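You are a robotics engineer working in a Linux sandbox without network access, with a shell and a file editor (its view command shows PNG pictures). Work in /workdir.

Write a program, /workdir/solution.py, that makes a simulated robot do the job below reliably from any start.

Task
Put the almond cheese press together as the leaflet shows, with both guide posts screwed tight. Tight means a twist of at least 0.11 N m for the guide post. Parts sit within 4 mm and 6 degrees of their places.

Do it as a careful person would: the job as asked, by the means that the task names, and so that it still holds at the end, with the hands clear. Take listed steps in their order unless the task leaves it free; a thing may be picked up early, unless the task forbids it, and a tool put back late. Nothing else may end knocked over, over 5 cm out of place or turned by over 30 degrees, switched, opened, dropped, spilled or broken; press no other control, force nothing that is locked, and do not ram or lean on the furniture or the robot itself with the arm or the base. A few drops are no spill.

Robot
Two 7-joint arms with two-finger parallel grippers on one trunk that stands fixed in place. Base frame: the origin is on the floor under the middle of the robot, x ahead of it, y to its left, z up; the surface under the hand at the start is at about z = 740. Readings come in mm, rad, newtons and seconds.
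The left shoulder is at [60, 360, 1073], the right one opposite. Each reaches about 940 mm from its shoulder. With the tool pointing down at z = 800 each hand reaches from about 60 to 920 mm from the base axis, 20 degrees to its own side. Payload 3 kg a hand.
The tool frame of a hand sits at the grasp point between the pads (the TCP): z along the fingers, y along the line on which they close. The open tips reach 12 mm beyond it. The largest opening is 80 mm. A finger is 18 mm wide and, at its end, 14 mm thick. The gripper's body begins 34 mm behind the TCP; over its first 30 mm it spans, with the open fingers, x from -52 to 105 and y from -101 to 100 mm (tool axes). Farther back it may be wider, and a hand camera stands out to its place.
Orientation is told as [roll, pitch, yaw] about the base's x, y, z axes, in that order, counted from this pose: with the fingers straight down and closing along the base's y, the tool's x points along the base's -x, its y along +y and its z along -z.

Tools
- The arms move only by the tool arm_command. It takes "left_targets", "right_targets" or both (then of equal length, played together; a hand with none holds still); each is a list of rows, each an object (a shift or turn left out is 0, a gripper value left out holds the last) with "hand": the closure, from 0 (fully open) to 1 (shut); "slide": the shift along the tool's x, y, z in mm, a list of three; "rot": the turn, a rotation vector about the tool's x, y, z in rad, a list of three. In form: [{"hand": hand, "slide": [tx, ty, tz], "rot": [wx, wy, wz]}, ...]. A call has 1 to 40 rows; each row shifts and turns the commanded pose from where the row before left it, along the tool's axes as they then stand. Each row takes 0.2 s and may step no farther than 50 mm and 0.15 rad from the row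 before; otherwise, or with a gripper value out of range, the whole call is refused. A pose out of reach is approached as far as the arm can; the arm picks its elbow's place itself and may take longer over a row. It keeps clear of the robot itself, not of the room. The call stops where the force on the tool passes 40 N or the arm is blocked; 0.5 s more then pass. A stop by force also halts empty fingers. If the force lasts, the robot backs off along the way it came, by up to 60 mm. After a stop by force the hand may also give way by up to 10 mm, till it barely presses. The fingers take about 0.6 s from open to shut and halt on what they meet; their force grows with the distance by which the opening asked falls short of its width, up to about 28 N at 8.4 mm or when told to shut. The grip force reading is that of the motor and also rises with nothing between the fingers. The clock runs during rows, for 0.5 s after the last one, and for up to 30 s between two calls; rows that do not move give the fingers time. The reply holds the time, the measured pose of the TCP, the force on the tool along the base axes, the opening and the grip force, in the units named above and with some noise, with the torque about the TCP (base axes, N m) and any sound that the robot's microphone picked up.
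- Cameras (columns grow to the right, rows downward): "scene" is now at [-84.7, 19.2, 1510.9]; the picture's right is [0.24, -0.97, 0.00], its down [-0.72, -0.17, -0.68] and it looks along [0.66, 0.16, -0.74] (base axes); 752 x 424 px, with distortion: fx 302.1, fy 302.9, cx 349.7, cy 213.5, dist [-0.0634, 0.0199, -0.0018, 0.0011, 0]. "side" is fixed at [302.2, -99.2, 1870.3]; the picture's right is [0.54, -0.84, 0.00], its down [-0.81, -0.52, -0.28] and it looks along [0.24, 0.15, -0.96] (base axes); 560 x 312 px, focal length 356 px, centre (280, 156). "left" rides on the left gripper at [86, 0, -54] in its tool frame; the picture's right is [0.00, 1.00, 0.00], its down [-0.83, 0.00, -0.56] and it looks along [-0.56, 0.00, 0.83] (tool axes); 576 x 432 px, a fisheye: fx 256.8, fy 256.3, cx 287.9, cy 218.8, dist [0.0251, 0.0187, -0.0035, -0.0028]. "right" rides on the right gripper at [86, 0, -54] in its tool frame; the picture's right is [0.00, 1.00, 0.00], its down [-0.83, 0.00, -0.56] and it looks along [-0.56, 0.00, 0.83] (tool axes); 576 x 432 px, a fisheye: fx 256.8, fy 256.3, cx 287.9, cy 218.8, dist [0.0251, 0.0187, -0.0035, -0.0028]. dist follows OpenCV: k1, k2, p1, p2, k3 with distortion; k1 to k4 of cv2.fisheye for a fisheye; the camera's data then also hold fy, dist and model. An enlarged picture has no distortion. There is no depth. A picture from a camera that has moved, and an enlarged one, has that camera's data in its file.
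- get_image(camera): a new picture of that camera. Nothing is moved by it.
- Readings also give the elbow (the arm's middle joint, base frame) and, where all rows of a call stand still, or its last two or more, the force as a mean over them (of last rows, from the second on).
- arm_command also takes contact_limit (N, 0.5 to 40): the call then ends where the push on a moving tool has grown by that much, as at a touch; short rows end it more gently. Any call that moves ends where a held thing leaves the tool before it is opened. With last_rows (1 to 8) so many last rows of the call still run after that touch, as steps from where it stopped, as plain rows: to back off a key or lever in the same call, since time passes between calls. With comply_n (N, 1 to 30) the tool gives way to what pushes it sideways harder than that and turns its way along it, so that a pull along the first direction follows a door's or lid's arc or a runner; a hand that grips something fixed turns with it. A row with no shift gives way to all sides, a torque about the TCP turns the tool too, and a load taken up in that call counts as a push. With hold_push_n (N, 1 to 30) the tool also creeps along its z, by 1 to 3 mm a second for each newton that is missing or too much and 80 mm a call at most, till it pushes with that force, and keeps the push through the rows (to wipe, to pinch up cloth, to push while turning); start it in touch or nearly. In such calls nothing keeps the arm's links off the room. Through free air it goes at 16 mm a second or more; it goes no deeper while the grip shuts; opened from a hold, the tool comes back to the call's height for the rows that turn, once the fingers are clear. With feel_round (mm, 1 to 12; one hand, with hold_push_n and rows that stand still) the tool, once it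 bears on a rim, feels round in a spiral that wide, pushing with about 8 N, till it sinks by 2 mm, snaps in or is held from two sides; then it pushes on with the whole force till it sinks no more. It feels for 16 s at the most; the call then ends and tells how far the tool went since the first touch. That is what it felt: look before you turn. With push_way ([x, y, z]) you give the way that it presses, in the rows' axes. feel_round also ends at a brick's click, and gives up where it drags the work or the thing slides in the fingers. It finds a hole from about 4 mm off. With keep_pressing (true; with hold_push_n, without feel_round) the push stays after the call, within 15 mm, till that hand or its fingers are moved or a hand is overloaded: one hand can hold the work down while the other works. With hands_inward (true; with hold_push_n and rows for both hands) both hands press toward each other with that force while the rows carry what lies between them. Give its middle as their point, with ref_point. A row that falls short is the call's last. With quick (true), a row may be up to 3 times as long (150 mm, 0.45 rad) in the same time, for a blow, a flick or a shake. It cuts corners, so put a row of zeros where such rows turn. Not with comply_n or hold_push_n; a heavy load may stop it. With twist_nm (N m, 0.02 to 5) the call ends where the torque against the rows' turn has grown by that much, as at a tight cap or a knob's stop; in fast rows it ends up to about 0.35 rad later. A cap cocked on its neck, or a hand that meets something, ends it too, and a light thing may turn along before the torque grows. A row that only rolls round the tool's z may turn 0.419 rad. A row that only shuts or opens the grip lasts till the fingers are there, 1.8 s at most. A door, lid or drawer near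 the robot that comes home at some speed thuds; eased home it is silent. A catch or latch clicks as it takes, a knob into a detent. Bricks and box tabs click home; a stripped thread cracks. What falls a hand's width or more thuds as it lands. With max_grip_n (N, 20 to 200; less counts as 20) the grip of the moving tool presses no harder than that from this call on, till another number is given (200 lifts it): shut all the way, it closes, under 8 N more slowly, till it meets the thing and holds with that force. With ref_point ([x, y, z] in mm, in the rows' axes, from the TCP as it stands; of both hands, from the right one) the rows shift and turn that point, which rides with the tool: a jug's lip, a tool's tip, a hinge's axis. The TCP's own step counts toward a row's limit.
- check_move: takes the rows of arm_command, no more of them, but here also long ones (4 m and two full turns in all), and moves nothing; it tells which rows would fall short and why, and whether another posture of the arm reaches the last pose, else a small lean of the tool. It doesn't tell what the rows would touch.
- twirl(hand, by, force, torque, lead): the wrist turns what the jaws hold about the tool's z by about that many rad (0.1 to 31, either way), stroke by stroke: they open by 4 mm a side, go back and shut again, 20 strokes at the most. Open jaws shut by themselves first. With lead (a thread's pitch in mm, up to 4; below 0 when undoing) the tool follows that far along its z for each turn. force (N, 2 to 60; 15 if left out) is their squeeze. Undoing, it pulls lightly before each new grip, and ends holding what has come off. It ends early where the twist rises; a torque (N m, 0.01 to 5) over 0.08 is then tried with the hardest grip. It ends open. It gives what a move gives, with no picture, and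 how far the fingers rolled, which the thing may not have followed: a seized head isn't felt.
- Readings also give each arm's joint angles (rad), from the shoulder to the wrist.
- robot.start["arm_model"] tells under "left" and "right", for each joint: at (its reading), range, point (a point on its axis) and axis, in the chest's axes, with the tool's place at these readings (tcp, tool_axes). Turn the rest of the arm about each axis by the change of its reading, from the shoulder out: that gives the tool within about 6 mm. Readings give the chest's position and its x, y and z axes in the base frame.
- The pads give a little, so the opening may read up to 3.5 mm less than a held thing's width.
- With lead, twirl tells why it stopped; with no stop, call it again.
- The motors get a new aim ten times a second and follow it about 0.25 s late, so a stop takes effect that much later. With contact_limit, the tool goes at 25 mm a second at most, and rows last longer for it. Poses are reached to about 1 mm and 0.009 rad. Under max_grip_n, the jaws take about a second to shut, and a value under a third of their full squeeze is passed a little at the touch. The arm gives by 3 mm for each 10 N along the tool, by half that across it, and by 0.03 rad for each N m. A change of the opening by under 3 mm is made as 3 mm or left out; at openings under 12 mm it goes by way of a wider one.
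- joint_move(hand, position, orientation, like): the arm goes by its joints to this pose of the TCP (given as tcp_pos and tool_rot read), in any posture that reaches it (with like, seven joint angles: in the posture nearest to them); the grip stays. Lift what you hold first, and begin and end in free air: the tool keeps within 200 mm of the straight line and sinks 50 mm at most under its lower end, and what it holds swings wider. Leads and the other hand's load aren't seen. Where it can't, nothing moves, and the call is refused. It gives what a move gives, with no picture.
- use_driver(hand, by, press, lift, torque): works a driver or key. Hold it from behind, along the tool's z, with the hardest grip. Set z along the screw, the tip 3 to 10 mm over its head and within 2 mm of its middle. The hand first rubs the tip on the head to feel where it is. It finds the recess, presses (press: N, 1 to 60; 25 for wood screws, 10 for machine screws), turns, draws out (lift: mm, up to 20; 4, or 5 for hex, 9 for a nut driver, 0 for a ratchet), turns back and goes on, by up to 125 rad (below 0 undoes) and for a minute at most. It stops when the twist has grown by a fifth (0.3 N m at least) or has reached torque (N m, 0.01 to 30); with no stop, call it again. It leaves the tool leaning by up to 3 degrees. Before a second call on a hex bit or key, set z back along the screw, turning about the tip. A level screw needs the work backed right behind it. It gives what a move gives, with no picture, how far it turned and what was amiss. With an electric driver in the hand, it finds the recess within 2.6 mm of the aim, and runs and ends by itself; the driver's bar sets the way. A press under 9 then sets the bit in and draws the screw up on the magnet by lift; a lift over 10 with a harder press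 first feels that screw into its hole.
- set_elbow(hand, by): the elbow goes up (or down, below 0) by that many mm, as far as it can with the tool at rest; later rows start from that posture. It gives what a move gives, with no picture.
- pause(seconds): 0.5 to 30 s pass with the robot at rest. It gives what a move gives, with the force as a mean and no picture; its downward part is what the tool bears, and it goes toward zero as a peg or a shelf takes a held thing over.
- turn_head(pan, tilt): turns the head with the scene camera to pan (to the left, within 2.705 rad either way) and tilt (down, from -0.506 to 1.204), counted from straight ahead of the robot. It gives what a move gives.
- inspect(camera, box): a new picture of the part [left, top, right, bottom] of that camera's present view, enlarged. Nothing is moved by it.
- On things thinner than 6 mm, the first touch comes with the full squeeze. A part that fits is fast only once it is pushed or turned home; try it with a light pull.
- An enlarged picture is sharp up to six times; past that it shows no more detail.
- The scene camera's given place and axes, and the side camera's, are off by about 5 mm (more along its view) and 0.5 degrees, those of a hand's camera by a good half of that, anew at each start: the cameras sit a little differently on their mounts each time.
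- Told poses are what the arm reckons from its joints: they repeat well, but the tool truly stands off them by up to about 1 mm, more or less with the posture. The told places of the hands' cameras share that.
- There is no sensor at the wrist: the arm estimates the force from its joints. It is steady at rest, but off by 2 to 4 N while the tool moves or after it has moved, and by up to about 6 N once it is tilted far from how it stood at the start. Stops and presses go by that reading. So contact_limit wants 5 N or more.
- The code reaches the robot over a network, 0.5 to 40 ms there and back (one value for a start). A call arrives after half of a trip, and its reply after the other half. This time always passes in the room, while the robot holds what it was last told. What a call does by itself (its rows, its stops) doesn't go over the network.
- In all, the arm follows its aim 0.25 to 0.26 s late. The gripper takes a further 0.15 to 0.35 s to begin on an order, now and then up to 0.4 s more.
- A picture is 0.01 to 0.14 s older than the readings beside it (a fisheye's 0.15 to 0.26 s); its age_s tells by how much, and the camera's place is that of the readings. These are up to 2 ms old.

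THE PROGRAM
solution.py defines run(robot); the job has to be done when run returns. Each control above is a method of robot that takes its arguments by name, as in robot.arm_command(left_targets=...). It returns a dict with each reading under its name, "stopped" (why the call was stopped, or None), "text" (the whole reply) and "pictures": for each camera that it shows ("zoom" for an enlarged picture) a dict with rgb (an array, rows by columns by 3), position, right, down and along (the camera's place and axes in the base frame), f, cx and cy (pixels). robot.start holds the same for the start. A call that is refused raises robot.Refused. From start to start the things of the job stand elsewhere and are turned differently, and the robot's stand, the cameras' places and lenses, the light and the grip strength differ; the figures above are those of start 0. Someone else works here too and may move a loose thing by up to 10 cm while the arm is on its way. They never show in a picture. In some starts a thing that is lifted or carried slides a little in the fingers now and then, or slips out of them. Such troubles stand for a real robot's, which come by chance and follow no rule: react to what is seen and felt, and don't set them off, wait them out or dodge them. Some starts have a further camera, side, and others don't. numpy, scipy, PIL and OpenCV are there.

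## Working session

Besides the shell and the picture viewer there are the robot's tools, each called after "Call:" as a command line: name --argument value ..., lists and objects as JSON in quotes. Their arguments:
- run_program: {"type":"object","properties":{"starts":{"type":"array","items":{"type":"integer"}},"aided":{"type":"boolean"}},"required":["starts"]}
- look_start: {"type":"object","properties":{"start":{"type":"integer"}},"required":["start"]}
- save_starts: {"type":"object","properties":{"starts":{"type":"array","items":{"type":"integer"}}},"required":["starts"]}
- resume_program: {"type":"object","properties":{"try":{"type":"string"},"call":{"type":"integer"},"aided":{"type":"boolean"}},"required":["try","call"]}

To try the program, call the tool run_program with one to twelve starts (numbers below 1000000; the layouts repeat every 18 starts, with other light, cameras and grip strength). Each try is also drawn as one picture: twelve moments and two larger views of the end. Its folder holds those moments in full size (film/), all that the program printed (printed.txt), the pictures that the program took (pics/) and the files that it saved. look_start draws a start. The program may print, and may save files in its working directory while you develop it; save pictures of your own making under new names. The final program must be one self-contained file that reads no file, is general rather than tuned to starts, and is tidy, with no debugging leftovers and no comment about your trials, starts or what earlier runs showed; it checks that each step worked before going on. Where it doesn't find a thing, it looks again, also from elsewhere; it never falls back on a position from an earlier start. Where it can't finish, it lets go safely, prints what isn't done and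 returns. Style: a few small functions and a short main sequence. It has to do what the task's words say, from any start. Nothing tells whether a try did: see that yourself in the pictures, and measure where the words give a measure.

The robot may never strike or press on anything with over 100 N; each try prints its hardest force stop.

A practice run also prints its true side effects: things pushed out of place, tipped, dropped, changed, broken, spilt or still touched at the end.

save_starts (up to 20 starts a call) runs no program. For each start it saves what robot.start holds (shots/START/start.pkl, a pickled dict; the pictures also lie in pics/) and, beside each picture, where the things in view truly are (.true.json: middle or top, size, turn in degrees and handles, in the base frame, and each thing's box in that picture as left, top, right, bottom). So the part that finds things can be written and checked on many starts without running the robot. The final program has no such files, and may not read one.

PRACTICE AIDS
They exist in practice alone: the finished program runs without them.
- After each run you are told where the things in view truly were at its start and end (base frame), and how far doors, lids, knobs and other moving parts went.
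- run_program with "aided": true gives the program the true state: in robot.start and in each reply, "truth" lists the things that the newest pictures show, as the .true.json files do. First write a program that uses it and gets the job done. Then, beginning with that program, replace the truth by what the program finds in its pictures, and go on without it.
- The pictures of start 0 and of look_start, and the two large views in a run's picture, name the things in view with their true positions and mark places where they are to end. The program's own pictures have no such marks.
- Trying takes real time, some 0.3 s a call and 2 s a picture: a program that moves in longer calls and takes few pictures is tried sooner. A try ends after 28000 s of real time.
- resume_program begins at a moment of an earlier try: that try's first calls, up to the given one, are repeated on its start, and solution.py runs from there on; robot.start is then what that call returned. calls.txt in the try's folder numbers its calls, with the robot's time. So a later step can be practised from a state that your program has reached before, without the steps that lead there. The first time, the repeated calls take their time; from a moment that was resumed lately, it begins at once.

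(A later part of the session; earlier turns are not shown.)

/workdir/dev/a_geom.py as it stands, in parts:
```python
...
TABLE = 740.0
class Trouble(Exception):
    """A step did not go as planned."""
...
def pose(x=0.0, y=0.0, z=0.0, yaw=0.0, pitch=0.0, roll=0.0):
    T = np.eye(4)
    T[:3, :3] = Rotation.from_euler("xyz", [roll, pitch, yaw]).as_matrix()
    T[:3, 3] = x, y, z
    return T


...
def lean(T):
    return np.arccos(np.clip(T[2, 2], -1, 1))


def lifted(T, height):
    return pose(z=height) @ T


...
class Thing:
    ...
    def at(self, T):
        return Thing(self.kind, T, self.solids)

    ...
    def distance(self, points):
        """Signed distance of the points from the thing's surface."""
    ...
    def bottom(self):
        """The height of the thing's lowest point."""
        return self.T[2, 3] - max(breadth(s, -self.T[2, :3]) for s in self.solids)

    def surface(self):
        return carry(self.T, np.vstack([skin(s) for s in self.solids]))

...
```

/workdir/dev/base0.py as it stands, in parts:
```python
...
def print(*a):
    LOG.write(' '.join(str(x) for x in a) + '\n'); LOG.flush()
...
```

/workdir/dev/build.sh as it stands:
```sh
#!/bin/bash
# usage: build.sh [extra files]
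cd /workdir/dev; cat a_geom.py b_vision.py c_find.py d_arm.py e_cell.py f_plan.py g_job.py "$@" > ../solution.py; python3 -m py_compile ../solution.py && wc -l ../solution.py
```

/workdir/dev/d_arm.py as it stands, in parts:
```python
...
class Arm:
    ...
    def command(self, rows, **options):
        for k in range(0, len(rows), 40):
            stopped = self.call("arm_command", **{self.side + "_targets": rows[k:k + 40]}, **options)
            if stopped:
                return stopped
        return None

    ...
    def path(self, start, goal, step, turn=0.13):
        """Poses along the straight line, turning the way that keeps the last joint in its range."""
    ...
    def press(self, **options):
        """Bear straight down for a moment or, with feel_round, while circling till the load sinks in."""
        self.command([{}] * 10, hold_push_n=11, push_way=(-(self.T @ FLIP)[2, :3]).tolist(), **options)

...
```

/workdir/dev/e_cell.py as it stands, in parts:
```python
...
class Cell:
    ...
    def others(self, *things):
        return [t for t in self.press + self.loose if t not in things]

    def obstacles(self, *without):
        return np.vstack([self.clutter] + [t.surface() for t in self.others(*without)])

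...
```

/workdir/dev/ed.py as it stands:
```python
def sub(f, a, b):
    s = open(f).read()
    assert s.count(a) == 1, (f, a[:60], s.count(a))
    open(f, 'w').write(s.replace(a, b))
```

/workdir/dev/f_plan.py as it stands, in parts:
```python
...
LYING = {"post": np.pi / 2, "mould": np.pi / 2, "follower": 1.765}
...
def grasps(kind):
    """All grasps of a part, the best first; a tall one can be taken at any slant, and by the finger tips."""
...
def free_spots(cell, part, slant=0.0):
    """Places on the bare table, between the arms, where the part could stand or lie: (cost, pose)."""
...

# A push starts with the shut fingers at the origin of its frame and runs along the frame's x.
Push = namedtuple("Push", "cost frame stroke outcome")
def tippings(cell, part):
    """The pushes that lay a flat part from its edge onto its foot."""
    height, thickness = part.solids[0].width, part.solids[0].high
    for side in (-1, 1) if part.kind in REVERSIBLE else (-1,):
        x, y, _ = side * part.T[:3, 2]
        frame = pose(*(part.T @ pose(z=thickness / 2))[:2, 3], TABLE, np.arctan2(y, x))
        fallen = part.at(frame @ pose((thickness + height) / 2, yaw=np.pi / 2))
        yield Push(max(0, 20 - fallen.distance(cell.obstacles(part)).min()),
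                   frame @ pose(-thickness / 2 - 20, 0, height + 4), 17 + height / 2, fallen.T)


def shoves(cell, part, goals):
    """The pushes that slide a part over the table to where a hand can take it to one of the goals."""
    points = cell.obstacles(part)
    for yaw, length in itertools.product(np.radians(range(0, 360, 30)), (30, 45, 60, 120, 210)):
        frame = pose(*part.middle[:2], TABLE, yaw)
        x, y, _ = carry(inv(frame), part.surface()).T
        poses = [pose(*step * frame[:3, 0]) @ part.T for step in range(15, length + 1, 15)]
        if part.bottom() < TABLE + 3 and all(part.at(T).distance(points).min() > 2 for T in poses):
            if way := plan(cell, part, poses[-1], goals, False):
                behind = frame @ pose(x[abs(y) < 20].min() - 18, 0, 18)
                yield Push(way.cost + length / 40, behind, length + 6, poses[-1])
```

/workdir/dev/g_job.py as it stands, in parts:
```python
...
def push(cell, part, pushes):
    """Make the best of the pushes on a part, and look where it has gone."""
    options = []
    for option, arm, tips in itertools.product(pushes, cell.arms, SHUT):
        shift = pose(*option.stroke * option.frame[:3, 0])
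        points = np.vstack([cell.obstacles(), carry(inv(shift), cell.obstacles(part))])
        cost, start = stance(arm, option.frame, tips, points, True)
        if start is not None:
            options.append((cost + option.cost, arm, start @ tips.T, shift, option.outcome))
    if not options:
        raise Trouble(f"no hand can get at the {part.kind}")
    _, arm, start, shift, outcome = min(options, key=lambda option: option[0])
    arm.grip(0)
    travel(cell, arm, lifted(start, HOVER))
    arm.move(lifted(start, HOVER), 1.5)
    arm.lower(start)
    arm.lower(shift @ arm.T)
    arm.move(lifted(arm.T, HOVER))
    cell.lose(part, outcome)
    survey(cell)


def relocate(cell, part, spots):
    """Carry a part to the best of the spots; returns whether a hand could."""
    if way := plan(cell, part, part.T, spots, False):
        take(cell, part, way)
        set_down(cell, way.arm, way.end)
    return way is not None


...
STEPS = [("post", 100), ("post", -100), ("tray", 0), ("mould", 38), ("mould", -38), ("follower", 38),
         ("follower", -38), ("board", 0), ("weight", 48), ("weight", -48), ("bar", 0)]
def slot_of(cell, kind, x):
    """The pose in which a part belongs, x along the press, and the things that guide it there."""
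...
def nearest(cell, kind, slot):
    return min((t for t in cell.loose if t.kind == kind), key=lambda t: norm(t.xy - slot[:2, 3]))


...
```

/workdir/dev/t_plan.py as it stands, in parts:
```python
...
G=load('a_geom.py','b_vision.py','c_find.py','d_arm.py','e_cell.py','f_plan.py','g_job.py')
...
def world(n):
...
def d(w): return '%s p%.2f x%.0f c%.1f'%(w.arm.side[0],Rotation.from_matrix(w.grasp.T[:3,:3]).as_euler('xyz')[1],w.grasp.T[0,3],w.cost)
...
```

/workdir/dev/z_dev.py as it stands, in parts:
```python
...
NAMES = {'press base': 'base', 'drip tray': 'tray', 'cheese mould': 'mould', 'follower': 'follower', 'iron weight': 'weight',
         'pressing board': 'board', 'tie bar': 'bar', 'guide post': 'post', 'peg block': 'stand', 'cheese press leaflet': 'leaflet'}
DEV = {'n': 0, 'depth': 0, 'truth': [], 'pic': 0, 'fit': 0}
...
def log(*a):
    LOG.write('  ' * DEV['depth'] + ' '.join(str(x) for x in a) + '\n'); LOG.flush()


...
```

View /tmp/m230.png

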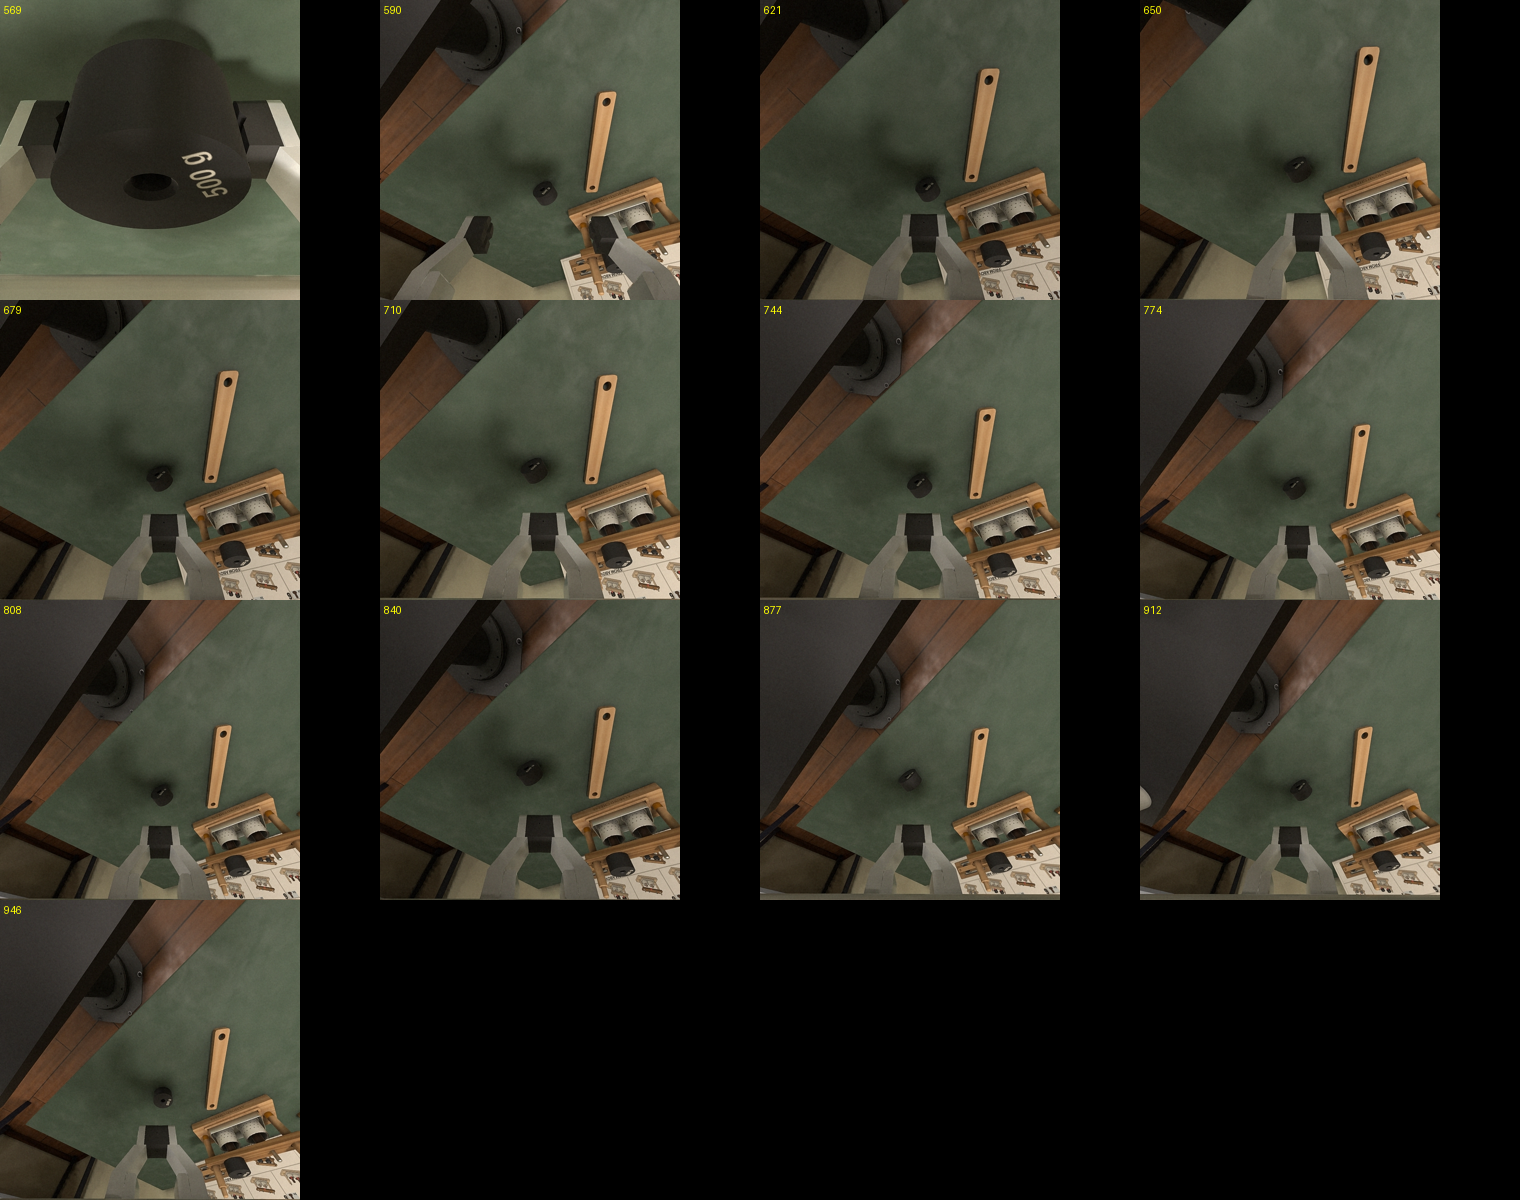

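```bash
cd /workdir/dev; cat z_res2.py; echo ------; cat z_dev.py; echo -----; cat z_cfg.py; cat z_x.py | head -60
```

```text
def calibrate(cell):
    DEV['cell'] = cell
    for arm in cell.arms:
        align_pads(arm)
    b = pose(*BASE)
    cell.press = [Thing('base', b)] + [Thing(k, b @ pose(x, 0, z)) for k, x, z in PLACED]
    cell.clues = [Thing(k, pose(*p)) for k, p in CLUES]
    _, *halves = scene_views(cell)
    view = max(halves, key=lambda v: in_sight(v, cell.press, []))
    m = settle(view, cell.press, [], 20, 0.06)
    log('head off', tv(m))
    cell.correction = inv(view.T) @ inv(m) @ view.T


_run2 = run
def run(robot):
    robot.start['pictures'] = {s: robot.get_image(camera=s)['pictures'][s] for s in ('left', 'right', 'scene')}
    _run2(robot)


_prepare = prepare
def prepare(cell, kind, x, later=False):
    return None if later else _prepare(cell, kind, x)
------


# ================================================================ development only
import functools, pickle, time, traceback, warnings
warnings.filterwarnings('ignore', message='Gimbal')
LOG = open('log.txt', 'w')
NAMES = {'press base': 'base', 'drip tray': 'tray', 'cheese mould': 'mould', 'follower': 'follower', 'iron weight': 'weight',
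         'pressing board': 'board', 'tie bar': 'bar', 'guide post': 'post', 'peg block': 'stand', 'cheese press leaflet': 'leaflet'}
DEV = {'n': 0, 'depth': 0, 'truth': [], 'pic': 0, 'fit': 0}
DROPS, DROP_ROWS = [], (3, 26)
np.set_printoptions(precision=2, suppress=True, linewidth=200)


def log(*a):
    LOG.write('  ' * DEV['depth'] + ' '.join(str(x) for x in a) + '\n'); LOG.flush()


def pv(T):
    r = Rotation.from_matrix(T[:3, :3]).as_euler('xyz')
    return '(%.1f %.1f %.1f | %.3f %.3f %.3f)' % (*T[:3, 3], *r[::-1])


def tv(T):
    return '[%.2f %.2f %.2f | %.4f %.4f %.4f]' % (*T[:3, 3], *Rotation.from_matrix(T[:3, :3]).as_rotvec())


def vs_truth(t):
    c = [q for q in DEV['truth'] if NAMES.get(q['name']) == t.kind]
    if not c or t.kind == 'leaflet':
        return ''
    q = min(c, key=lambda q: norm(np.array(q['centre'][:2]) - t.xy))
    return 'TRUE %s z%s yaw %s tilt %s err %s' % (q['centre'][:2], q['foot_top_z'], q['yaw'], q['tilt'], t.xy - q['centre'][:2])


def show(x):
    if isinstance(x, Thing): return x.kind + pv(x.T)
    if isinstance(x, Arm): return x.side
    if isinstance(x, Cell): return ''
    if type(x).__name__ == 'Plan': return 'Plan(%.2f %s g%s w%s from %s to %s)' % (x.cost, x.arm.side, pv(x.grasp.T), x.grasp.width, pv(x.start), pv(x.end))
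    if type(x).__name__ == 'generator': return ''
    if isinstance(x, list): return ' '.join(show(y) for y in x)
    if isinstance(x, np.ndarray) and x.shape == (4, 4): return pv(x)
    return str(x)[:120]


def forearm(start, side, r):
    cell = DEV.get('cell')
    if not cell or not cell.press or 'arm_model' not in start: return
    m, M, P, A = start['arm_model'][side], np.eye(4), [], []
    for q, at, p, a in zip(r[side + '_joint angles'], m['at'], m['point'], m['axis']):
        P.append(carry(M, np.array(p)) + [0, 0, 1073]); A.append(M[:3, :3] @ a)
        M = M @ about(pose(*p), np.r_[0, 0, 0, np.array(a) * (q - at)])
    W, E, a = P[5], P[3], A[5] * (1 if side == 'right' else -1)
    A[4] = A[4] * (1 if side == 'right' else -1)
    arm = cell.arms[side == 'right']
    pts = cell.obstacles(arm.load)
    def cap(p, q, rad):
        t = np.clip((pts - p) @ (q - p) / ((q - p) @ (q - p)), 0, 1)
        return (norm(pts - p - t[:, None] * (q - p), axis=1) - rad).min()
    d = min(cap(W - 10 * a, W + 85 * a, 52), cap(W + 85 * a, W + 70 * a - 200 * A[4], 48), cap(W - 200 * A[4], E, 60))
    T = pose(*r[side + '_tcp_pos'], *r[side + '_tool_rot'][::-1])
    s = body(arm, T).solids[-1]
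    off = norm(carry(T, np.array([s.x, s.y, 207])) - W - 79 * a)
    if d < 40: log('FOREARM gap %.0f model gap %.0f off %.0f' % (d, clearance(body(arm, T), pts), off))
    DEV['off'] = max(DEV.get('off', 0), off * (T[2, 3] < 860))


class Spy:
    def __init__(s, robot):
        s._r, s.start, s.Refused = robot, robot.start, robot.Refused
        DEV['truth'] = robot.start.get('truth', [])

    def __getattr__(s, name):
        def call(**kw):
            arm = next((a for a in DEV['cell'].arms if a.load and a.side + '_targets' in kw), None)
            rows = kw[arm.side + '_targets'] if arm else []
            if arm and DEV.get('drop') is not None and arm.load.kind in DROPS and 'slide' in rows[0] and DEV['drop'] < len(rows):
                k, DEV['drop'] = DEV['drop'], None
                DROPS.remove(arm.load.kind)
                rows = [dict(x) for x in rows[:k + 3]]
                rows[k]['hand'] = max(0, 1 - (arm.way.grasp.width + 10) / 80)
                s._r.arm_command(**{arm.side + '_targets': rows})
                r = s._r.arm_command(**{arm.side + '_targets': [{'hand': 1.0}]})
                r['stopped'] = 'DEV DROP: the held thing left the tool'
                DEV['n'] += 1
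            else:
                if arm and DEV.get('drop') is not None and 'slide' in rows[0]: DEV['drop'] -= len(rows)
                r = getattr(s._r, name)(**kw)
            DEV['n'] += 1
            if r.get('truth'):
                DEV['truth'] = r['truth']
            side = kw.get('hand') or next((k[:-8] for k in kw if k.endswith('_targets')), None)
            opts = {k: v for k, v in kw.items() if not k.endswith('_targets')}
            if name in ('get_image', 'inspect'):
                DEV['pic'] += 1
                log('#%d' % DEV['n'], name, opts, 'pic', DEV['pic'])
            elif side and side + '_tcp_pos' in r:
                rows = kw.get(side + '_targets', [])
                if rows != [{}] or r['stopped']:
                    log('#%d t%.0f' % (DEV['n'], r['t']), name[:5], side[0], len(rows), opts or '', r[side + '_tcp_pos'], r[side + '_tool_rot'], 'F', r[side + '_contact_force'],
                        'w', r[side + '_grip_width'], 'q', np.round(r[side + '_joint angles'], 1)[:3], (r['stopped'] or '')[:90])
                forearm(s.start, side, r)
                extra = [l for l in r['text'].splitlines() if not l.startswith(('left_', 'right_', 't:', 'chest', 'head pan')) and 'joints allow' not in l and 'force on the tool changed' not in l]
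                if extra: log('   TEXT', ' / '.join(extra)[:700])
            else:
                log('#%d' % DEV['n'], name, opts, r.get('text', '')[:100].replace('\n', ' '))
            return r
        return call


def traced(name):
    f = globals()[name]
    @functools.wraps(f)
    def g(*a, **k):
        if name == 'glance': DEV['part'] = a[2]
        if name == 'calibrate': DEV['cell'] = a[0]
        if False and [f.name for f in traceback.extract_stack()].count('insert'):
            c, v = DEV['cell'], a[0].look()
            m = settle(v, c.press, c.loose, 30, 0.15)
            log('LOADED', a[0].load.kind, 'shift', (m @ c.press[0].T - c.press[0].T)[:2, 3], 'like %.2f sight %.2f' % (likeness(v, shifted(c.press, m), c.loose), in_sight(v, c.press, c.loose)),
                'off-like', np.array([likeness(v, shifted(c.press, settle(v, shifted(c.press, pose(*d)), c.loose, 6, 0.05) @ pose(*d)), c.loose) for d in ((40, 0), (0, 40), (-40, 0), (0, -40))]))
        if name == 'take' and a[1].kind in DROPS:
            DEV['drop'] = int(DEV['rng'].integers(*((4, 14) if a[1].kind == 'post' else DROP_ROWS)))
        log('>', name, *[show(x) for x in a]); DEV['depth'] += 1
        try:
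            r = f(*a, **k)
            if name in ('seated', 'bring_down'): log('=', name, r)
            return r
        except Trouble as e:
            log('!! TROUBLE', e); raise
        finally:
            DEV['depth'] -= 1
            if name == 'survey':
                for t in a[0].press + a[0].loose: log('   ', show(t), vs_truth(t))
            if name == 'calibrate':
                log('corr', [tv(x.mount) for x in a[0].arms], tv(a[0].correction))
            if name == 'check_hold' and a[0].load:
                log('hold', a[0].load.kind, tv(a[0].hold @ a[0].way.grasp.T), vs_truth(a[0].load))
    globals()[name] = g


for _n in ('calibrate', 'survey', 'glance', 'check_hold', 'take', 'release', 'set_down', 'set_aside', 'sight', 'screw', 'insert', 'fit',
           'check_seat', 'bring_down', 'find_press', 'hunt', 'push', 'withdraw', 'let_go'):
    if _n in globals(): traced(_n)

_refine = refine
def refine(views, things, frame, sigma, others=(), *a, **k):
    move, fix, q = _refine(views, things, frame, sigma, others, *a, **k)
    names = [f.name for f in traceback.extract_stack()]
    if 'confirm' not in names and 'locate' not in names and not ('glance' in names and views[0].pic.get('model') and things[0] is not DEV.get('part') and norm(things[0].xy - DEV['part'].xy) > 20):
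        t = things[0].at(move @ things[0].T)
        v = corrected(views[0], fix)
        DEV['fit'] += 1
        log('fit%d' % DEV['fit'], show(t), 'd', tv(inv(things[0].T) @ t.T), 'q %.2f like %.2f' % (q, likeness(v, shifted(things, move), others)), vs_truth(t))
        im = cv2.resize(v.pic['rgb'], None, fx=1.5, fy=1.5)
        for u in v.edges(shifted(things, move), others)[1]:
            cv2.circle(im, tuple(int(x) for x in ((u + 0.5) * 1.5 - 0.5) * 8), 8, (255, 0, 255), -1, cv2.LINE_AA, 3)
        cv2.putText(im, 'fit%d %s q%.2f' % (DEV['fit'], t.kind, q), (5, 22), 0, 0.8, (255, 255, 0), 2)
        cv2.imwrite('fit%03d.jpg' % DEV['fit'], im[..., ::-1], [cv2.IMWRITE_JPEG_QUALITY, 85])
    return move, fix, q


_locate = locate
def locate(views, kind, place, known, bare, clues):
    t0 = time.process_time()
    part = _locate(views, kind, place, known, bare, clues)
    DEV['fit'] += 1
    pack = lambda ts: [(t.kind, t.T, [tuple(s) for s in t.solids]) for t in ts]
    pickle.dump(dict(views=[(v.pic, v.T, pack(v.blockers)) for v in views], kind=kind, place=place, known=pack(known), clues=pack(clues), bare=bare, truth=DEV['truth']),
                open('hunt%03d.pkl' % DEV['fit'], 'wb'))
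    log('LOCATE hunt%03d' % DEV['fit'], kind, place, '%.0fs' % (time.process_time() - t0), part and (show(part), 'mid', part.middle, 'tilt %.0f' % np.degrees(lean(part.T)),
        np.array([likeness(v, [part], known) for v in views])), [(q['centre'], q['tilt'], q['foot_top_z']) for q in DEV['truth'] if NAMES.get(q['name']) == kind])
    return part


_run = run
def run(robot):
    t0 = time.time()
    DEV['rng'] = np.random.default_rng(int(robot.start['pictures']['scene']['rgb'].sum()))
    try:
        _run(Spy(robot))
    except Exception:
        log(traceback.format_exc()); print(traceback.format_exc()[-600:])
    log('worst housing offset %.0f' % DEV.get('off', 0))
    print('real %.0f s cpu %.0f s' % (time.time() - t0, time.process_time()))
-----


def run(robot):
    robot.start['pictures'] = {s: robot.get_image(camera=s)['pictures'][s] for s in ('left', 'right', 'scene')}
    arm = Arm(robot, 'right')
    np.set_printoptions(precision=2, suppress=True, linewidth=200)
    def extra(r): return [l for l in r['text'].splitlines() if not l.startswith(('left_', 'right_', 't:', 'chest', 'head'))]
    goal = lifted(arm.T, -60)
    real = arm.command
    def spy(rows, **o):
        print('check', robot.check_move(right_targets=rows)['text'][:700])
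        r = arm.read(robot.arm_command(right_targets=rows, **o))
        print(r['right_tcp_pos'], r['right_tool_rot'], r['right_contact_force'], r['stopped'], extra(r))
    arm.command = spy
    arm.go(goal, 3.0, contact_limit=7)
    arm.go(goal, 3.0)
    arm.command = real
    arm.move(lifted(arm.T, 60))
```

```bash
cd /workdir/dev; cat > z_cfg.py <<'E'

BASE = (700, 167, 740, np.radians(-94))
PLACED = [('post', 100, 26), ('post', -100, 26), ('tray', 0, 26), ('mould', 38, 30), ('mould', -38, 30), ('follower', 38, 34), ('follower', -38, 34), ('board', 0, 109), ('weight', 48, 125)]
CLUES = [('weight', (560, 20, 740))]
STEPS[:] = STEPS[9:]
_lower = Arm.lower
def lower(self, goal):
    if not any(f.name == 'push' for f in traceback.extract_stack()) or abs(goal[2, 3] - self.T[2, 3]) > 10:
        return _lower(self, goal)
    for T in self.path(self.T, goal, 5.0)[1:]:
        _lower(self, T)
        self.command([{}])
        p = self.robot.get_image(camera=self.side)
        log('   W', [(q['centre'], q['tilt'], q['yaw'], q['foot_top_z']) for q in p['truth'] if NAMES.get(q['name']) == 'weight' and q['centre'][2] < 800])
    DEV['pushes'] = DEV.get('pushes', 0) + 1
    if DEV['pushes'] >= 2: raise RuntimeError('enough')
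Arm.lower = lower
E
./build.sh z_dev.py z_res2.py z_cfg.py
```

```text
1705 ../solution.py
```

Call:
resume_program --try "036_start230" --call 535 --aided true

```text
start 230: the program ran to its end; ended at 1185 s after 156 calls; force stops 0; side effects: none; picture: runs/037_start230/film.png
truly, at the start (base frame, mm): press base middle [703.0, 168.0, 759.0], turned -91.0 degrees; drip tray middle [570.0, 399.0, 752.0], turned 101.0 degrees; cheese mould middle [532.0, 11.0, 767.0], turned -30.0 degrees; follower middle [432.0, -2.0, 777.0], turned 106.0 degrees; iron weight middle [785.0, -162.0, 755.0], turned 98.0 degrees; cheese mould middle [662.0, -95.0, 767.0], turned -62.0 degrees; follower middle [600.0, -237.0, 777.0], turned 14.0 degrees; iron weight middle [911.0, -208.0, 755.0], turned -125.0 degrees; pressing board middle [826.0, 91.0, 761.0], turned -95.0 degrees; tie bar middle [499.0, 201.0, 748.0], turned -31.0 degrees; guide post middle [798.0, 442.0, 838.0], turned -65.0 degrees; guide post middle [826.0, 384.0, 838.0], turned -65.0 degrees; carrying knob middle [683.0, 580.0, 792.0], turned -90.0 degrees; peg block middle [812.0, 413.0, 754.0], turned -65.0 degrees; teal stick lid middle [600.0, 680.0, 804.0], turned 0.0 degrees; yellow stick lid middle [643.0, 680.0, 804.0], turned 0.0 degrees
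truly, at the end (base frame, mm): press base middle [700.0, 167.0, 759.0], turned -94.0 degrees; drip tray middle [700.0, 167.0, 778.0], turned 86.0 degrees; cheese mould middle [698.0, 129.0, 797.0], turned -34.0 degrees; follower middle [703.0, 204.0, 811.0], turned 132.0 degrees; iron weight middle [698.0, 119.0, 880.0], turned 139.0 degrees; cheese mould middle [703.0, 204.0, 797.0], turned -52.0 degrees; follower middle [698.0, 129.0, 811.0], turned 25.0 degrees; iron weight middle [705.0, 216.0, 880.0], turned 149.0 degrees; pressing board middle [701.0, 167.0, 870.0], turned -94.0 degrees; tie bar middle [700.0, 168.0, 924.0], turned -94.0 degrees; guide post middle [693.0, 68.0, 851.0], turned -91.0 degrees; guide post middle [707.0, 267.0, 851.0], turned -60.0 degrees; teal stick lid middle [600.0, 680.0, 804.0], turned 0.0 degrees; yellow stick lid middle [643.0, 680.0, 804.0], turned 0.0 degrees
The press is together.
real 224 s cpu 49 s
```

```bash
cd /workdir/runs/037_start230; grep -n "LOCATE\|> push\|> take\|> set_aside\|weight(" log.txt | cut -c1-330 | head -40; grep -n "  W " -B2 log.txt | cut -c1-260 | head -80
```

```text
34:    LOCATE hunt007 weight [560.  20.] 12s ('weight(537.4 45.7 767.0 | 2.990 1.558 0.000)', 'mid', array([522.09,  48.06, 767.19]), 'tilt 89', array([0.6 , 0.55, 0.49, 0.51, 0.42, 0.34])) [([698.0, 119.0, 880.0], 0, [865.0, 896.0]), ([522.0, 47.0, 767.0], 90, [729.0, 805.0])]
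44:    weight(696.5 119.3 865.0 | -1.642 0.000 0.000) TRUE [698.0, 119.0] z[865.0, 896.0] yaw 139.0 tilt 0 err [-1.52  0.29]
48:    weight(537.4 45.7 767.0 | 2.990 1.558 0.000) TRUE [522.0, 47.0] z[729.0, 805.0] yaw 82.0 tilt 90 err [15.41 -1.28]
50:  > set_aside  weight(537.4 45.7 767.0 | 2.990 1.558 0.000) (703.3 215.0 865.0 | -1.642 0.000 0.000)
51:    > push  weight(537.4 45.7 767.0 | 2.990 1.558 0.000) 
106:          LOCATE hunt011 weight [537.41  45.72] 12s ('weight(571.9 43.1 740.0 | -2.549 0.000 0.000)', 'mid', array([571.87,  43.09, 755.5 ]), 'tilt 0', array([0.48, 0.67, 0.61, 0.55, 0.4 , 0.38])) [([698.0, 119.0, 880.0], 0, [865.0, 896.0]), ([571.0, 42.0, 755.0], 0, [740.0, 771.0])]
116:          weight(696.8 119.1 865.0 | -1.645 0.000 0.000) TRUE [698.0, 119.0] z[865.0, 896.0] yaw 139.0 tilt 0 err [-1.18  0.08]
120:          weight(571.9 43.1 740.0 | -2.549 0.000 0.000) TRUE [571.0, 42.0] z[740.0, 771.0] yaw 127.0 tilt 0 err [0.87 1.09]
129:  > take  weight(571.9 43.1 740.0 | -2.549 0.000 0.000) Plan(2.23 left g(0.0 0.0 19.0 | 0.000 0.000 0.000) w54 from (571.9 43.1 740.0 | -2.025 0.000 0.000) to (705.3 215.9 865.0 | -1.635 0.000 0.000))
134:    > glance  left weight(571.9 43.1 740.0 | -2.025 0.000 0.000)
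136:      fit14 weight(571.5 43.2 739.7 | -2.025 0.000 0.000) d [0.06 -0.42 -0.32 | 0.0000 0.0000 0.0000] q 0.91 like 0.61 TRUE [571.0, 42.0] z[740.0, 771.0] yaw 127.0 tilt 0 err [0.47 1.22]
138:      fit15 weight(571.5 42.8 739.8 | -2.025 0.000 0.000) d [0.37 0.19 -0.19 | 0.0000 0.0000 0.0000] q 0.97 like 0.61 TRUE [571.0, 42.0] z[740.0, 771.0] yaw 127.0 tilt 0 err [0.47 0.81]
144:      fit16 weight(571.9 42.1 769.7 | -2.025 0.001 -0.002) d [0.51 0.19 -0.65 | 0.0001 0.0009 -0.0000] q 0.95 like 0.61 TRUE [571.0, 42.0] z[770.0, 801.0] yaw 127.0 tilt 0 err [0.95 0.15]
145:      fit17 weight(572.1 42.4 769.8 | -2.025 0.012 -0.002) d [0.81 0.19 -0.51 | 0.0003 -0.0179 0.0000] q 0.95 like 0.61 TRUE [571.0, 42.0] z[770.0, 801.0] yaw 127.0 tilt 0 err [1.07 0.39]
153:      fit18 weight(704.9 216.7 916.2 | -1.633 -0.000 0.000) d [0.01 -0.04 -0.00 | 0.0004 0.0010 0.0000] q 0.96 like 0.63 TRUE [705.0, 216.0] z[917.0, 948.0] yaw 149.0 tilt 0 err [-0.09  0.69]
154:      fit19 weight(704.9 216.9 916.2 | -1.633 0.007 0.002) d [-0.19 -0.01 0.05 | 0.0016 0.0084 0.0000] q 0.98 like 0.66 TRUE [705.0, 216.0] z[917.0, 948.0] yaw 149.0 tilt 0 err [-0.05  0.89]
164:    > check_seat  left weight(705.2 216.2 864.4 | -1.633 -0.002 0.000) (705.3 215.9 865.0 | -1.635 0.000 0.000)
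166:      fit20 weight(705.6 216.8 864.5 | -1.635 0.007 0.001) d [-0.83 0.22 0.96 | 0.0013 0.0071 -0.0000] q 0.90 like 0.56 TRUE [705.0, 216.0] z[865.0, 896.0] yaw 149.0 tilt 0 err [0.57 0.76]
175:  > take  bar(498.4 202.1 740.0 | 2.601 0.000 0.000) Plan(1.57 left g(0.0 0.0 16.0 | 0.000 0.000 0.000) w30 from (498.4 202.1 740.0 | -0.540 0.000 0.000) to (700.5 168.5 917.0 | -1.636 0.000 0.000))
232:    weight(696.4 119.5 865.0 | -1.640 0.000 0.000) TRUE [698.0, 119.0] z[865.0, 896.0] yaw 139.0 tilt 0 err [-1.58  0.55]
233:    weight(704.9 215.1 865.0 | -1.640 0.000 0.000) TRUE [705.0, 216.0] z[865.0, 896.0] yaw 149.0 tilt 0 err [-0.1  -0.92]
55-      #35 t1054 arm_c l 2 {'contact_limit': 7} [491.8, 52.8, 798.6] [0.0, -0.002, -0.146] F [2.0, -1.7, -0.8] w 0.0 q [0.2 0.5 0.4] 
56-      #37 get_image {'camera': 'left'} pic 15
57:         W [([522.0, 47.0, 767.0], 90, 82.0, [729.0, 805.0])]
58-      #38 t1056 arm_c l 2 {'contact_limit': 7} [496.5, 52.1, 798.6] [0.0, -0.002, -0.146] F [1.8, -1.6, -1.5] w 0.0 q [0.2 0.5 0.4] 
59-      #40 get_image {'camera': 'left'} pic 16
60:         W [([522.0, 47.0, 767.0], 90, 82.0, [729.0, 805.0])]
61-      #41 t1058 arm_c l 2 {'contact_limit': 7} [500.4, 51.5, 799.2] [0.0, -0.002, -0.146] F [2.0, -0.9, -0.1] w 0.0 q [0.2 0.5 0.4] stopped in row 2 (left hand): the force on the tool changed by as much as was asked; the c
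62-      #43 get_image {'camera': 'left'} pic 17
63:         W [([526.0, 49.0, 766.0], 90, 82.0, [728.0, 804.0])]
64-      #44 t1059 arm_c l 2 {'contact_limit': 7} [506.0, 50.4, 798.3] [0.0, 0.0, -0.146] F [-0.3, -1.2, -0.4] w 0.0 q [0.2 0.5 0.3] 
65-      #46 get_image {'camera': 'left'} pic 18
66:         W [([530.0, 48.0, 766.0], 90, 82.0, [728.0, 804.0])]
67-      #47 t1061 arm_c l 2 {'contact_limit': 7} [510.8, 50.4, 798.5] [0.0, 0.0, -0.146] F [0.7, -0.5, -0.2] w 0.0 q [0.2 0.5 0.3] 
68-      #49 get_image {'camera': 'left'} pic 19
69:         W [([533.0, 47.0, 768.0], 84, 87.0, [728.0, 807.0])]
70-      #50 t1063 arm_c l 2 {'contact_limit': 7} [515.9, 49.0, 798.8] [0.0, -0.002, -0.146] F [-0.7, -1.0, -0.5] w 0.0 q [0.2 0.5 0.3] 
71-      #52 get_image {'camera': 'left'} pic 20
72:         W [([536.0, 47.0, 769.0], 77, 94.0, [728.0, 810.0])]
73-      #53 t1064 arm_c l 2 {'contact_limit': 7} [520.9, 48.4, 797.9] [0.0, 0.0, -0.146] F [0.1, -0.9, -0.1] w 0.0 q [0.2 0.5 0.3] 
74-      #55 get_image {'camera': 'left'} pic 21
75:         W [([540.0, 46.0, 770.0], 69, 101.0, [729.0, 811.0])]
76-      #56 t1066 arm_c l 2 {'contact_limit': 7} [525.6, 48.4, 798.8] [0.0, -0.002, -0.146] F [0.1, -0.3, 0.0] w 0.0 q [0.2 0.5 0.3] 
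77-      #58 get_image {'camera': 'left'} pic 22
78:         W [([543.0, 46.0, 770.0], 63, 106.0, [729.0, 811.0])]
79-      #59 t1068 arm_c l 2 {'contact_limit': 7} [530.5, 46.2, 798.3] [0.0, -0.002, -0.146] F [0.0, -1.2, -0.5] w 0.0 q [0.2 0.5 0.3] 
80-      #61 get_image {'camera': 'left'} pic 23
81:         W [([571.0, 42.0, 755.0], 0, 127.0, [740.0, 771.0])]
```

```bash
cd /workdir/dev; cat t_lie.py; echo ----; cat common.py | head -60; echo ---; head -40 t_plan.py
```

```text
import t_plan as P
from t_plan import *
rng=np.random.default_rng(int(sys.argv[1]))
kinds=sys.argv[2].split(',')
def ytake(cell,part,way):
    h=way.start@way.grasp.T; e=way.end@way.grasp.T
    P.out.append('%s[%s z%.0f lean %.2f>%.2f]'%(part.kind[:3],d(way),way.grasp.T[2,3],lean(h),lean(e))); cell.cur=part
G['take']=ytake
for it in range(int(sys.argv[3])):
    n=int(rng.integers(18)); kind=kinds[it%len(kinds)]; P.out=[]
    G['nearest']=nearest; c=world(n); base=c.press[0]
    for k in ('board','bar'): G['prepare'](c,k,0,True)
    for k,x in STEPS:
        if k==kind: break
        slot=slot_of(c,k,x)[0]; p=nearest(c,k,slot); c.loose.remove(p); p.T=slot; c.press.append(p)
    P.out=[]
    slot=slot_of(c,kind,x)[0]; p=nearest(c,kind,slot); home=p.xy.copy()
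    while True:
        xy=home+(slot[:2,3]-home)*rng.uniform(0,1)**2+rng.normal(size=2)*50
        T=pose(*xy,0,rng.uniform(-np.pi,np.pi),LYING[kind]); T=lifted(T,TABLE-p.at(T).bottom())
        if p.at(T).distance(c.obstacles(p)).min()>2 and all(o.distance(p.at(T).surface()).min()>2 for o in c.others(p)): break
    p.T=T; t0=time.time(); room=p.distance(c.obstacles(p)).min()
    for o in list(c.loose):
        if o.kind==kind and o is not p: o.T[2,3]+=0
    G['nearest']=lambda *a:p
    try: G['prepare'](c,kind,x)
    except Trouble as e: P.out.append('FAIL %s'%e)
    print(n,kind,'at %.0f %.0f yaw %.0f room %.0f'%(*xy,np.degrees(heading(T)) if kind!='follower' else np.degrees(np.arctan2(T[1,2],T[0,2])),room) if kind=='follower' else 'at %.0f %.0f yaw %.0f room %.0f'%(*xy,np.degrees(np.arctan2(T[1,2],T[0,2])),room),'%.0fs'%(time.time()-t0),' '.join(P.out),flush=True)
----
import json, glob, pickle, time, sys
NAMES={'press base':'base','drip tray':'tray','cheese mould':'mould','follower':'follower','iron weight':'weight','pressing board':'board','tie bar':'bar','guide post':'post','peg block':'stand','cheese press leaflet':'leaflet'}
def load(*files):
    g={}
    exec(''.join(open('/workdir/dev/'+f).read() for f in files), g)
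    return g
def truth(n):
    things={}
    for f in glob.glob(f'/workdir/shots/{n%18}/pics/*.true.json'):
        for t in json.load(open(f))['things']:
            if t['name'] in NAMES: things[(t['name'],tuple(t['centre']))]=t
    return list(things.values())

def pic(path):
    import numpy as np
    from PIL import Image
    d=json.load(open(path[:-4]+'.json')); d['rgb']=np.array(Image.open(path).convert('RGB'))
    return d
---
from common import *
G=load('a_geom.py','b_vision.py','c_find.py','d_arm.py','e_cell.py','f_plan.py','g_job.py')
globals().update(G)
class Fake:
    def __init__(s,n): s.start=pickle.load(open(f'/workdir/shots/{n}/start.pkl','rb'))
def world(n):
    cell=Cell(Fake(n))
    for t in truth(n):
        k=NAMES[t['name']]; y=np.radians(t['yaw'])
        T=pose(*t['centre'][:2],t['foot_top_z'][0],y)
        if k=='leaflet': T=T@pose(0,-96.5,2,roll=np.radians(60))
        (cell.press if k=='base' else cell.loose).append(Thing(k,T))
    cell.bare=AREA[(AREA[:,1]>-440)&(AREA[:,0]>290)][::3]+[0,0,740]
    cl=[np.zeros((0,3))]
    for f in glob.glob(f'/workdir/shots/{n}/pics/*scene.true.json'):
        for t in json.load(open(f))['things']:
            if t['name'] not in NAMES and 'leaflet' not in t['name']:
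                cl.append(Thing('x',pose(*t['centre'][:2],t['foot_top_z'][0],np.radians(t['yaw'])),[Prism(*t['size'][:2],0,t['size'][2],1.0)]).surface())
    cell.clutter=np.vstack(cl)
    return cell
def d(w): return '%s p%.2f x%.0f c%.1f'%(w.arm.side[0],Rotation.from_matrix(w.grasp.T[:3,:3]).as_euler('xyz')[1],w.grasp.T[0,3],w.cost)
def take(cell,part,way): out.append(part.kind[:3]+'['+d(way)+']'); cell.cur=part
def set_down(cell,arm,end): cell.cur.T=end; out.append('@%d,%d'%tuple(end[:2,3]))
def persist(cell,f,*a): return f(cell,*a)
G.update(take=take,set_down=set_down,insert=lambda c,a,e:setattr(c.cur,'T',e),withdraw=lambda *a:0,sight=lambda *a:np.eye(4),screw=lambda *a:0,persist=persist,calibrate=lambda c:0,survey=lambda c:0,travel=lambda *a:0)
if __name__=='__main__':
  for n in range(int(sys.argv[1]),18,2):
    out=[]; t0=time.time(); c=world(n); G['Cell']=lambda r:c
    try: G['run'](None)
    except Exception as e: out.append('FAIL %r'%e)
    print(n,'%.0fs'%(time.time()-t0),' '.join(out),flush=True)
```

```bash
cd /workdir/dev; nproc; cat > t_rim.py <<'E'
import t_plan as P
from t_plan import *
G['LYING']['weight']=np.pi/2
rng=np.random.default_rng(int(sys.argv[1]))
def ytake(cell,part,way):
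    h=way.start@way.grasp.T; e=way.end@way.grasp.T
    P.out.append('%s[%s z%.0f lean %.2f>%.2f]'%(part.kind[:3],d(way),way.grasp.T[2,3],lean(h),lean(e))); cell.cur=part
def ypush(cell,part,pushes):
    o=list(pushes); P.out.append('PUSH%d'%len(o))
    if not o: raise Trouble('no push')
    part.T=min(o,key=lambda p:p.cost).outcome
G['take']=ytake; G['push']=ypush
for it in range(int(sys.argv[2])):
    n=int(rng.integers(18)); kind='weight'; P.out=[]
    G['nearest']=nearest; c=world(n); base=c.press[0]
    for k in ('board','bar'): G['prepare'](c,k,0,True)
    for k,x in STEPS:
        if k==kind: break
        slot=slot_of(c,k,x)[0]; p=nearest(c,k,slot); c.loose.remove(p); p.T=slot; c.press.append(p)
    P.out=[]
    slot=slot_of(c,kind,x)[0]; p=nearest(c,kind,slot); home=p.xy.copy()
    while True:
        xy=home+(slot[:2,3]-home)*rng.uniform(0,1)**2+rng.normal(size=2)*60
        T=pose(*xy,0,rng.uniform(-np.pi,np.pi),np.pi/2); T=lifted(T,TABLE-p.at(T).bottom())
        if p.at(T).distance(c.obstacles(p)).min()>2 and all(o.distance(p.at(T).surface()).min()>2 for o in c.others(p)): break
    p.T=T; t0=time.time(); room=p.distance(c.obstacles(p)).min()
    G['nearest']=lambda *a:p
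    try: G['prepare'](c,kind,x)
    except Trouble as e: P.out.append('FAIL %s'%e)
    print(n,'at %.0f %.0f yaw %.0f room %.0f'%(*xy,np.degrees(np.arctan2(T[1,2],T[0,2])),room),'%.0fs'%(time.time()-t0),' '.join(P.out),flush=True)
E
for s in 1 2; do OMP_NUM_THREADS=1 timeout 500 python3 t_rim.py $s 8 > /tmp/rim$s.txt 2>&1 & done; wait; cat /tmp/rim[12].txt
```

```text
2
8 at 680 -108 yaw -68 room 14 11s wei[r p0.90 x4 c16.1 z22 lean 0.67>0.90] @500,0
9 at 619 13 yaw -61 room 32 11s wei[r p0.90 x4 c16.3 z22 lean 0.67>0.90] @475,-75
8 at 685 -196 yaw -35 room 51 11s wei[r p0.90 x4 c16.4 z22 lean 0.67>0.90] @500,0
14 at 766 -150 yaw -79 room 91 11s wei[r p0.90 x4 c16.6 z22 lean 0.67>0.90] @500,50
8 at 498 -131 yaw 15 room 86 52s wei[l p-1.50 x0 c21.5 z19 lean 0.07>0.07] @475,25 wei[r p0.90 x4 c16.1 z22 lean 0.67>0.90] @500,0
8 at 662 -189 yaw -138 room 54 51s wei[r p1.50 x0 c21.2 z19 lean 0.07>0.07] @475,25 wei[r p0.90 x4 c16.1 z22 lean 0.67>0.90] @500,0
7 at 905 36 yaw -166 room 47 62s PUSH6 wei[r p0.90 x4 c16.8 z22 lean 0.67>0.90] @450,50
11 at 760 -65 yaw -127 room 19 45s wei[r p1.20 x0 c22.9 z19 lean 0.37>0.37] @500,50 wei[r p0.90 x4 c15.9 z22 lean 0.67>0.90] @500,50
15 at 823 -13 yaw -24 room 92 43s wei[r p0.89 x4 c32.0 z16 lean 0.72>0.68] @500,-50 wei[r p0.90 x4 c16.9 z22 lean 0.67>0.90] @550,-25
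4 at 746 17 yaw 168 room 10 42s wei[r p1.50 x5 c25.6 z19 lean 0.27>0.07] @550,-25 wei[r p0.90 x4 c16.5 z22 lean 0.67>0.90] @550,-50
15 at 744 3 yaw 4 room 7 43s wei[r p-1.49 x-5 c27.6 z19 lean 0.27>0.08] @500,-75 wei[l p0.90 x4 c16.9 z22 lean 0.67>0.90] @550,-25
12 at 735 -56 yaw 153 room 6 50s wei[r p1.19 x9 c30.1 z15 lean 0.46>0.38] @500,50 wei[r p0.90 x4 c16.0 z22 lean 0.67>0.90] @500,50
4 at 611 -61 yaw -107 room 112 10s wei[l p-0.60 x-6 c20.0 z27 lean 0.99>0.60] @500,-100
8 at 640 -132 yaw 130 room 9 50s wei[r p0.89 x4 c31.5 z16 lean 0.72>0.68] @475,25 wei[r p0.90 x4 c16.1 z22 lean 0.67>0.90] @500,0
3 at 788 -77 yaw -1 room 15 71s PUSH19 wei[r p0.90 x4 c16.2 z22 lean 0.67>0.90] @500,50
7 at 845 -57 yaw -102 room 102 8s wei[r p0.90 x4 c17.6 z22 lean 0.67>0.90] @450,50
```

```bash
cd /workdir/dev; python3 - <<'E'
from ed import sub
sub('f_plan.py', "# A push starts with the shut fingers at the origin of its frame and runs along the frame's x.", "# A push starts with the shut fingers at the origin of its frame; its stroke is counted in the frame's axes.")
sub('f_plan.py', '"""The pushes that lay a flat part from its edge onto its foot."""', '"""The pushes that lay a flat part from its edge onto its foot; they rise, so that it tips rather than slides."""')
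sub('f_plan.py', "frame @ pose(-thickness / 2 - 20, 0, height + 4), 17 + height / 2, fallen.T)", "frame @ pose(-thickness / 2 - 20, 0, height + 1), [11 + 0.85 * height, 0, 0.55 * thickness],\n                   fallen.T)")
sub('f_plan.py', "behind, length + 6, poses[-1])", "behind, [length + 6, 0, 0], poses[-1])")
sub('g_job.py', "shift = pose(*option.stroke * option.frame[:3, 0])", "shift = pose(*option.frame[:3, :3] @ option.stroke)")
E
cat > z_cfg.py <<'E'

BASE = (700, 167, 740, np.radians(-94))
PLACED = [('post', 100, 26), ('post', -100, 26), ('tray', 0, 26), ('mould', 38, 30), ('mould', -38, 30), ('follower', 38, 34), ('follower', -38, 34), ('board', 0, 109), ('weight', 48, 125)]
CLUES = [('weight', (560, 20, 740))]
STEPS[:] = STEPS[9:10]
COUNTER = [0]
def fit(cell, kind, x):
    while COUNTER[0] < 8:
        part = next(t for t in cell.loose if t.kind == 'weight')
        if abs(part.T[2, 2]) < 0.35:
            COUNTER[0] += 1
            before = part.middle
            options = list(tippings(cell, part))
            push(cell, part, options[COUNTER[0] % 2:][:1] if COUNTER[0] > 2 else options)
            part = next(t for t in cell.loose if t.kind == 'weight')
            print('push', COUNTER[0], before, '->', part.middle, 'lean %.0f' % np.degrees(lean(part.T)))
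        else:
            LYING['weight'] = np.pi / 2; grasps.cache_clear()
            spots = free_spots(cell, part, np.pi / 2)
            spots = [(DEV['rng'].uniform(0, 3), T) for _, T in spots]
            try:
                ok = relocate(cell, part, spots)
            finally:
                del LYING['weight']; grasps.cache_clear()
            if not ok: raise RuntimeError('no plan')
E
./build.sh z_dev.py z_res2.py z_cfg.py
```

```text
1714 ../solution.py
```

Call:
resume_program --try "036_start230" --call 535 --aided true

```text
start 230: the program ran to its end; ended at 2012 s after 586 calls; force stops 0; side effects: none; picture: runs/038_start230/film.png
truly, at the start (base frame, mm): press base middle [703.0, 168.0, 759.0], turned -91.0 degrees; drip tray middle [570.0, 399.0, 752.0], turned 101.0 degrees; cheese mould middle [532.0, 11.0, 767.0], turned -30.0 degrees; follower middle [432.0, -2.0, 777.0], turned 106.0 degrees; iron weight middle [785.0, -162.0, 755.0], turned 98.0 degrees; cheese mould middle [662.0, -95.0, 767.0], turned -62.0 degrees; follower middle [600.0, -237.0, 777.0], turned 14.0 degrees; iron weight middle [911.0, -208.0, 755.0], turned -125.0 degrees; pressing board middle [826.0, 91.0, 761.0], turned -95.0 degrees; tie bar middle [499.0, 201.0, 748.0], turned -31.0 degrees; guide post middle [798.0, 442.0, 838.0], turned -65.0 degrees; guide post middle [826.0, 384.0, 838.0], turned -65.0 degrees; carrying knob middle [683.0, 580.0, 792.0], turned -90.0 degrees; peg block middle [812.0, 413.0, 754.0], turned -65.0 degrees; teal stick lid middle [600.0, 680.0, 804.0], turned 0.0 degrees; yellow stick lid middle [643.0, 680.0, 804.0], turned 0.0 degrees
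truly, at the end (base frame, mm): press base middle [700.0, 167.0, 759.0], turned -94.0 degrees; drip tray middle [700.0, 167.0, 778.0], turned 86.0 degrees; cheese mould middle [698.0, 129.0, 797.0], turned -34.0 degrees; follower middle [703.0, 204.0, 811.0], turned 132.0 degrees; iron weight middle [698.0, 119.0, 880.0], turned 139.0 degrees; cheese mould middle [703.0, 204.0, 797.0], turned -52.0 degrees; follower middle [698.0, 129.0, 811.0], turned 25.0 degrees; iron weight middle [414.0, 44.0, 755.0], turned 16.0 degrees; pressing board middle [701.0, 167.0, 870.0], turned -94.0 degrees; tie bar middle [499.0, 201.0, 748.0], turned -31.0 degrees; guide post middle [693.0, 68.0, 851.0], turned -91.0 degrees; guide post middle [707.0, 267.0, 851.0], turned -60.0 degrees; teal stick lid middle [600.0, 680.0, 804.0], turned 0.0 degrees; yellow stick lid middle [643.0, 680.0, 804.0], turned 0.0 degrees
push 1 [522.21  47.95 767.1 ] -> [576.8   40.47 755.5 ] lean 0
push 2 [535.71   8.11 767.  ] -> [565.45 -24.39 755.5 ] lean 0
Setback: the weight is not where it was.
push 3 [494.93  10.02 767.05] -> [475.67 -30.11 755.5 ] lean 0
Setback: the right hand was stopped: stopped in row 9 (right hand): the held thing left the tool; the commanded pose is now the measured one.
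push 4 [455.55  14.56 767.  ] -> [428.82 -27.66 755.5 ] lean 0
push 5 [492.08  36.82 767.  ] -> [457.09   9.31 755.5 ] lean 0
push 6 [541.43 -12.83 767.  ] -> [573.15  19.28 755.5 ] lean 0
Setback: the weight is not where it was.
push 7 [438.22  25.51 767.17] -> [462.27  69.57 755.5 ] lean 0
push 8 [435.01  86.96 767.  ] -> [414.54  44.96 755.5 ] lean 0
The press is together.
real 881 s cpu 238 s
```

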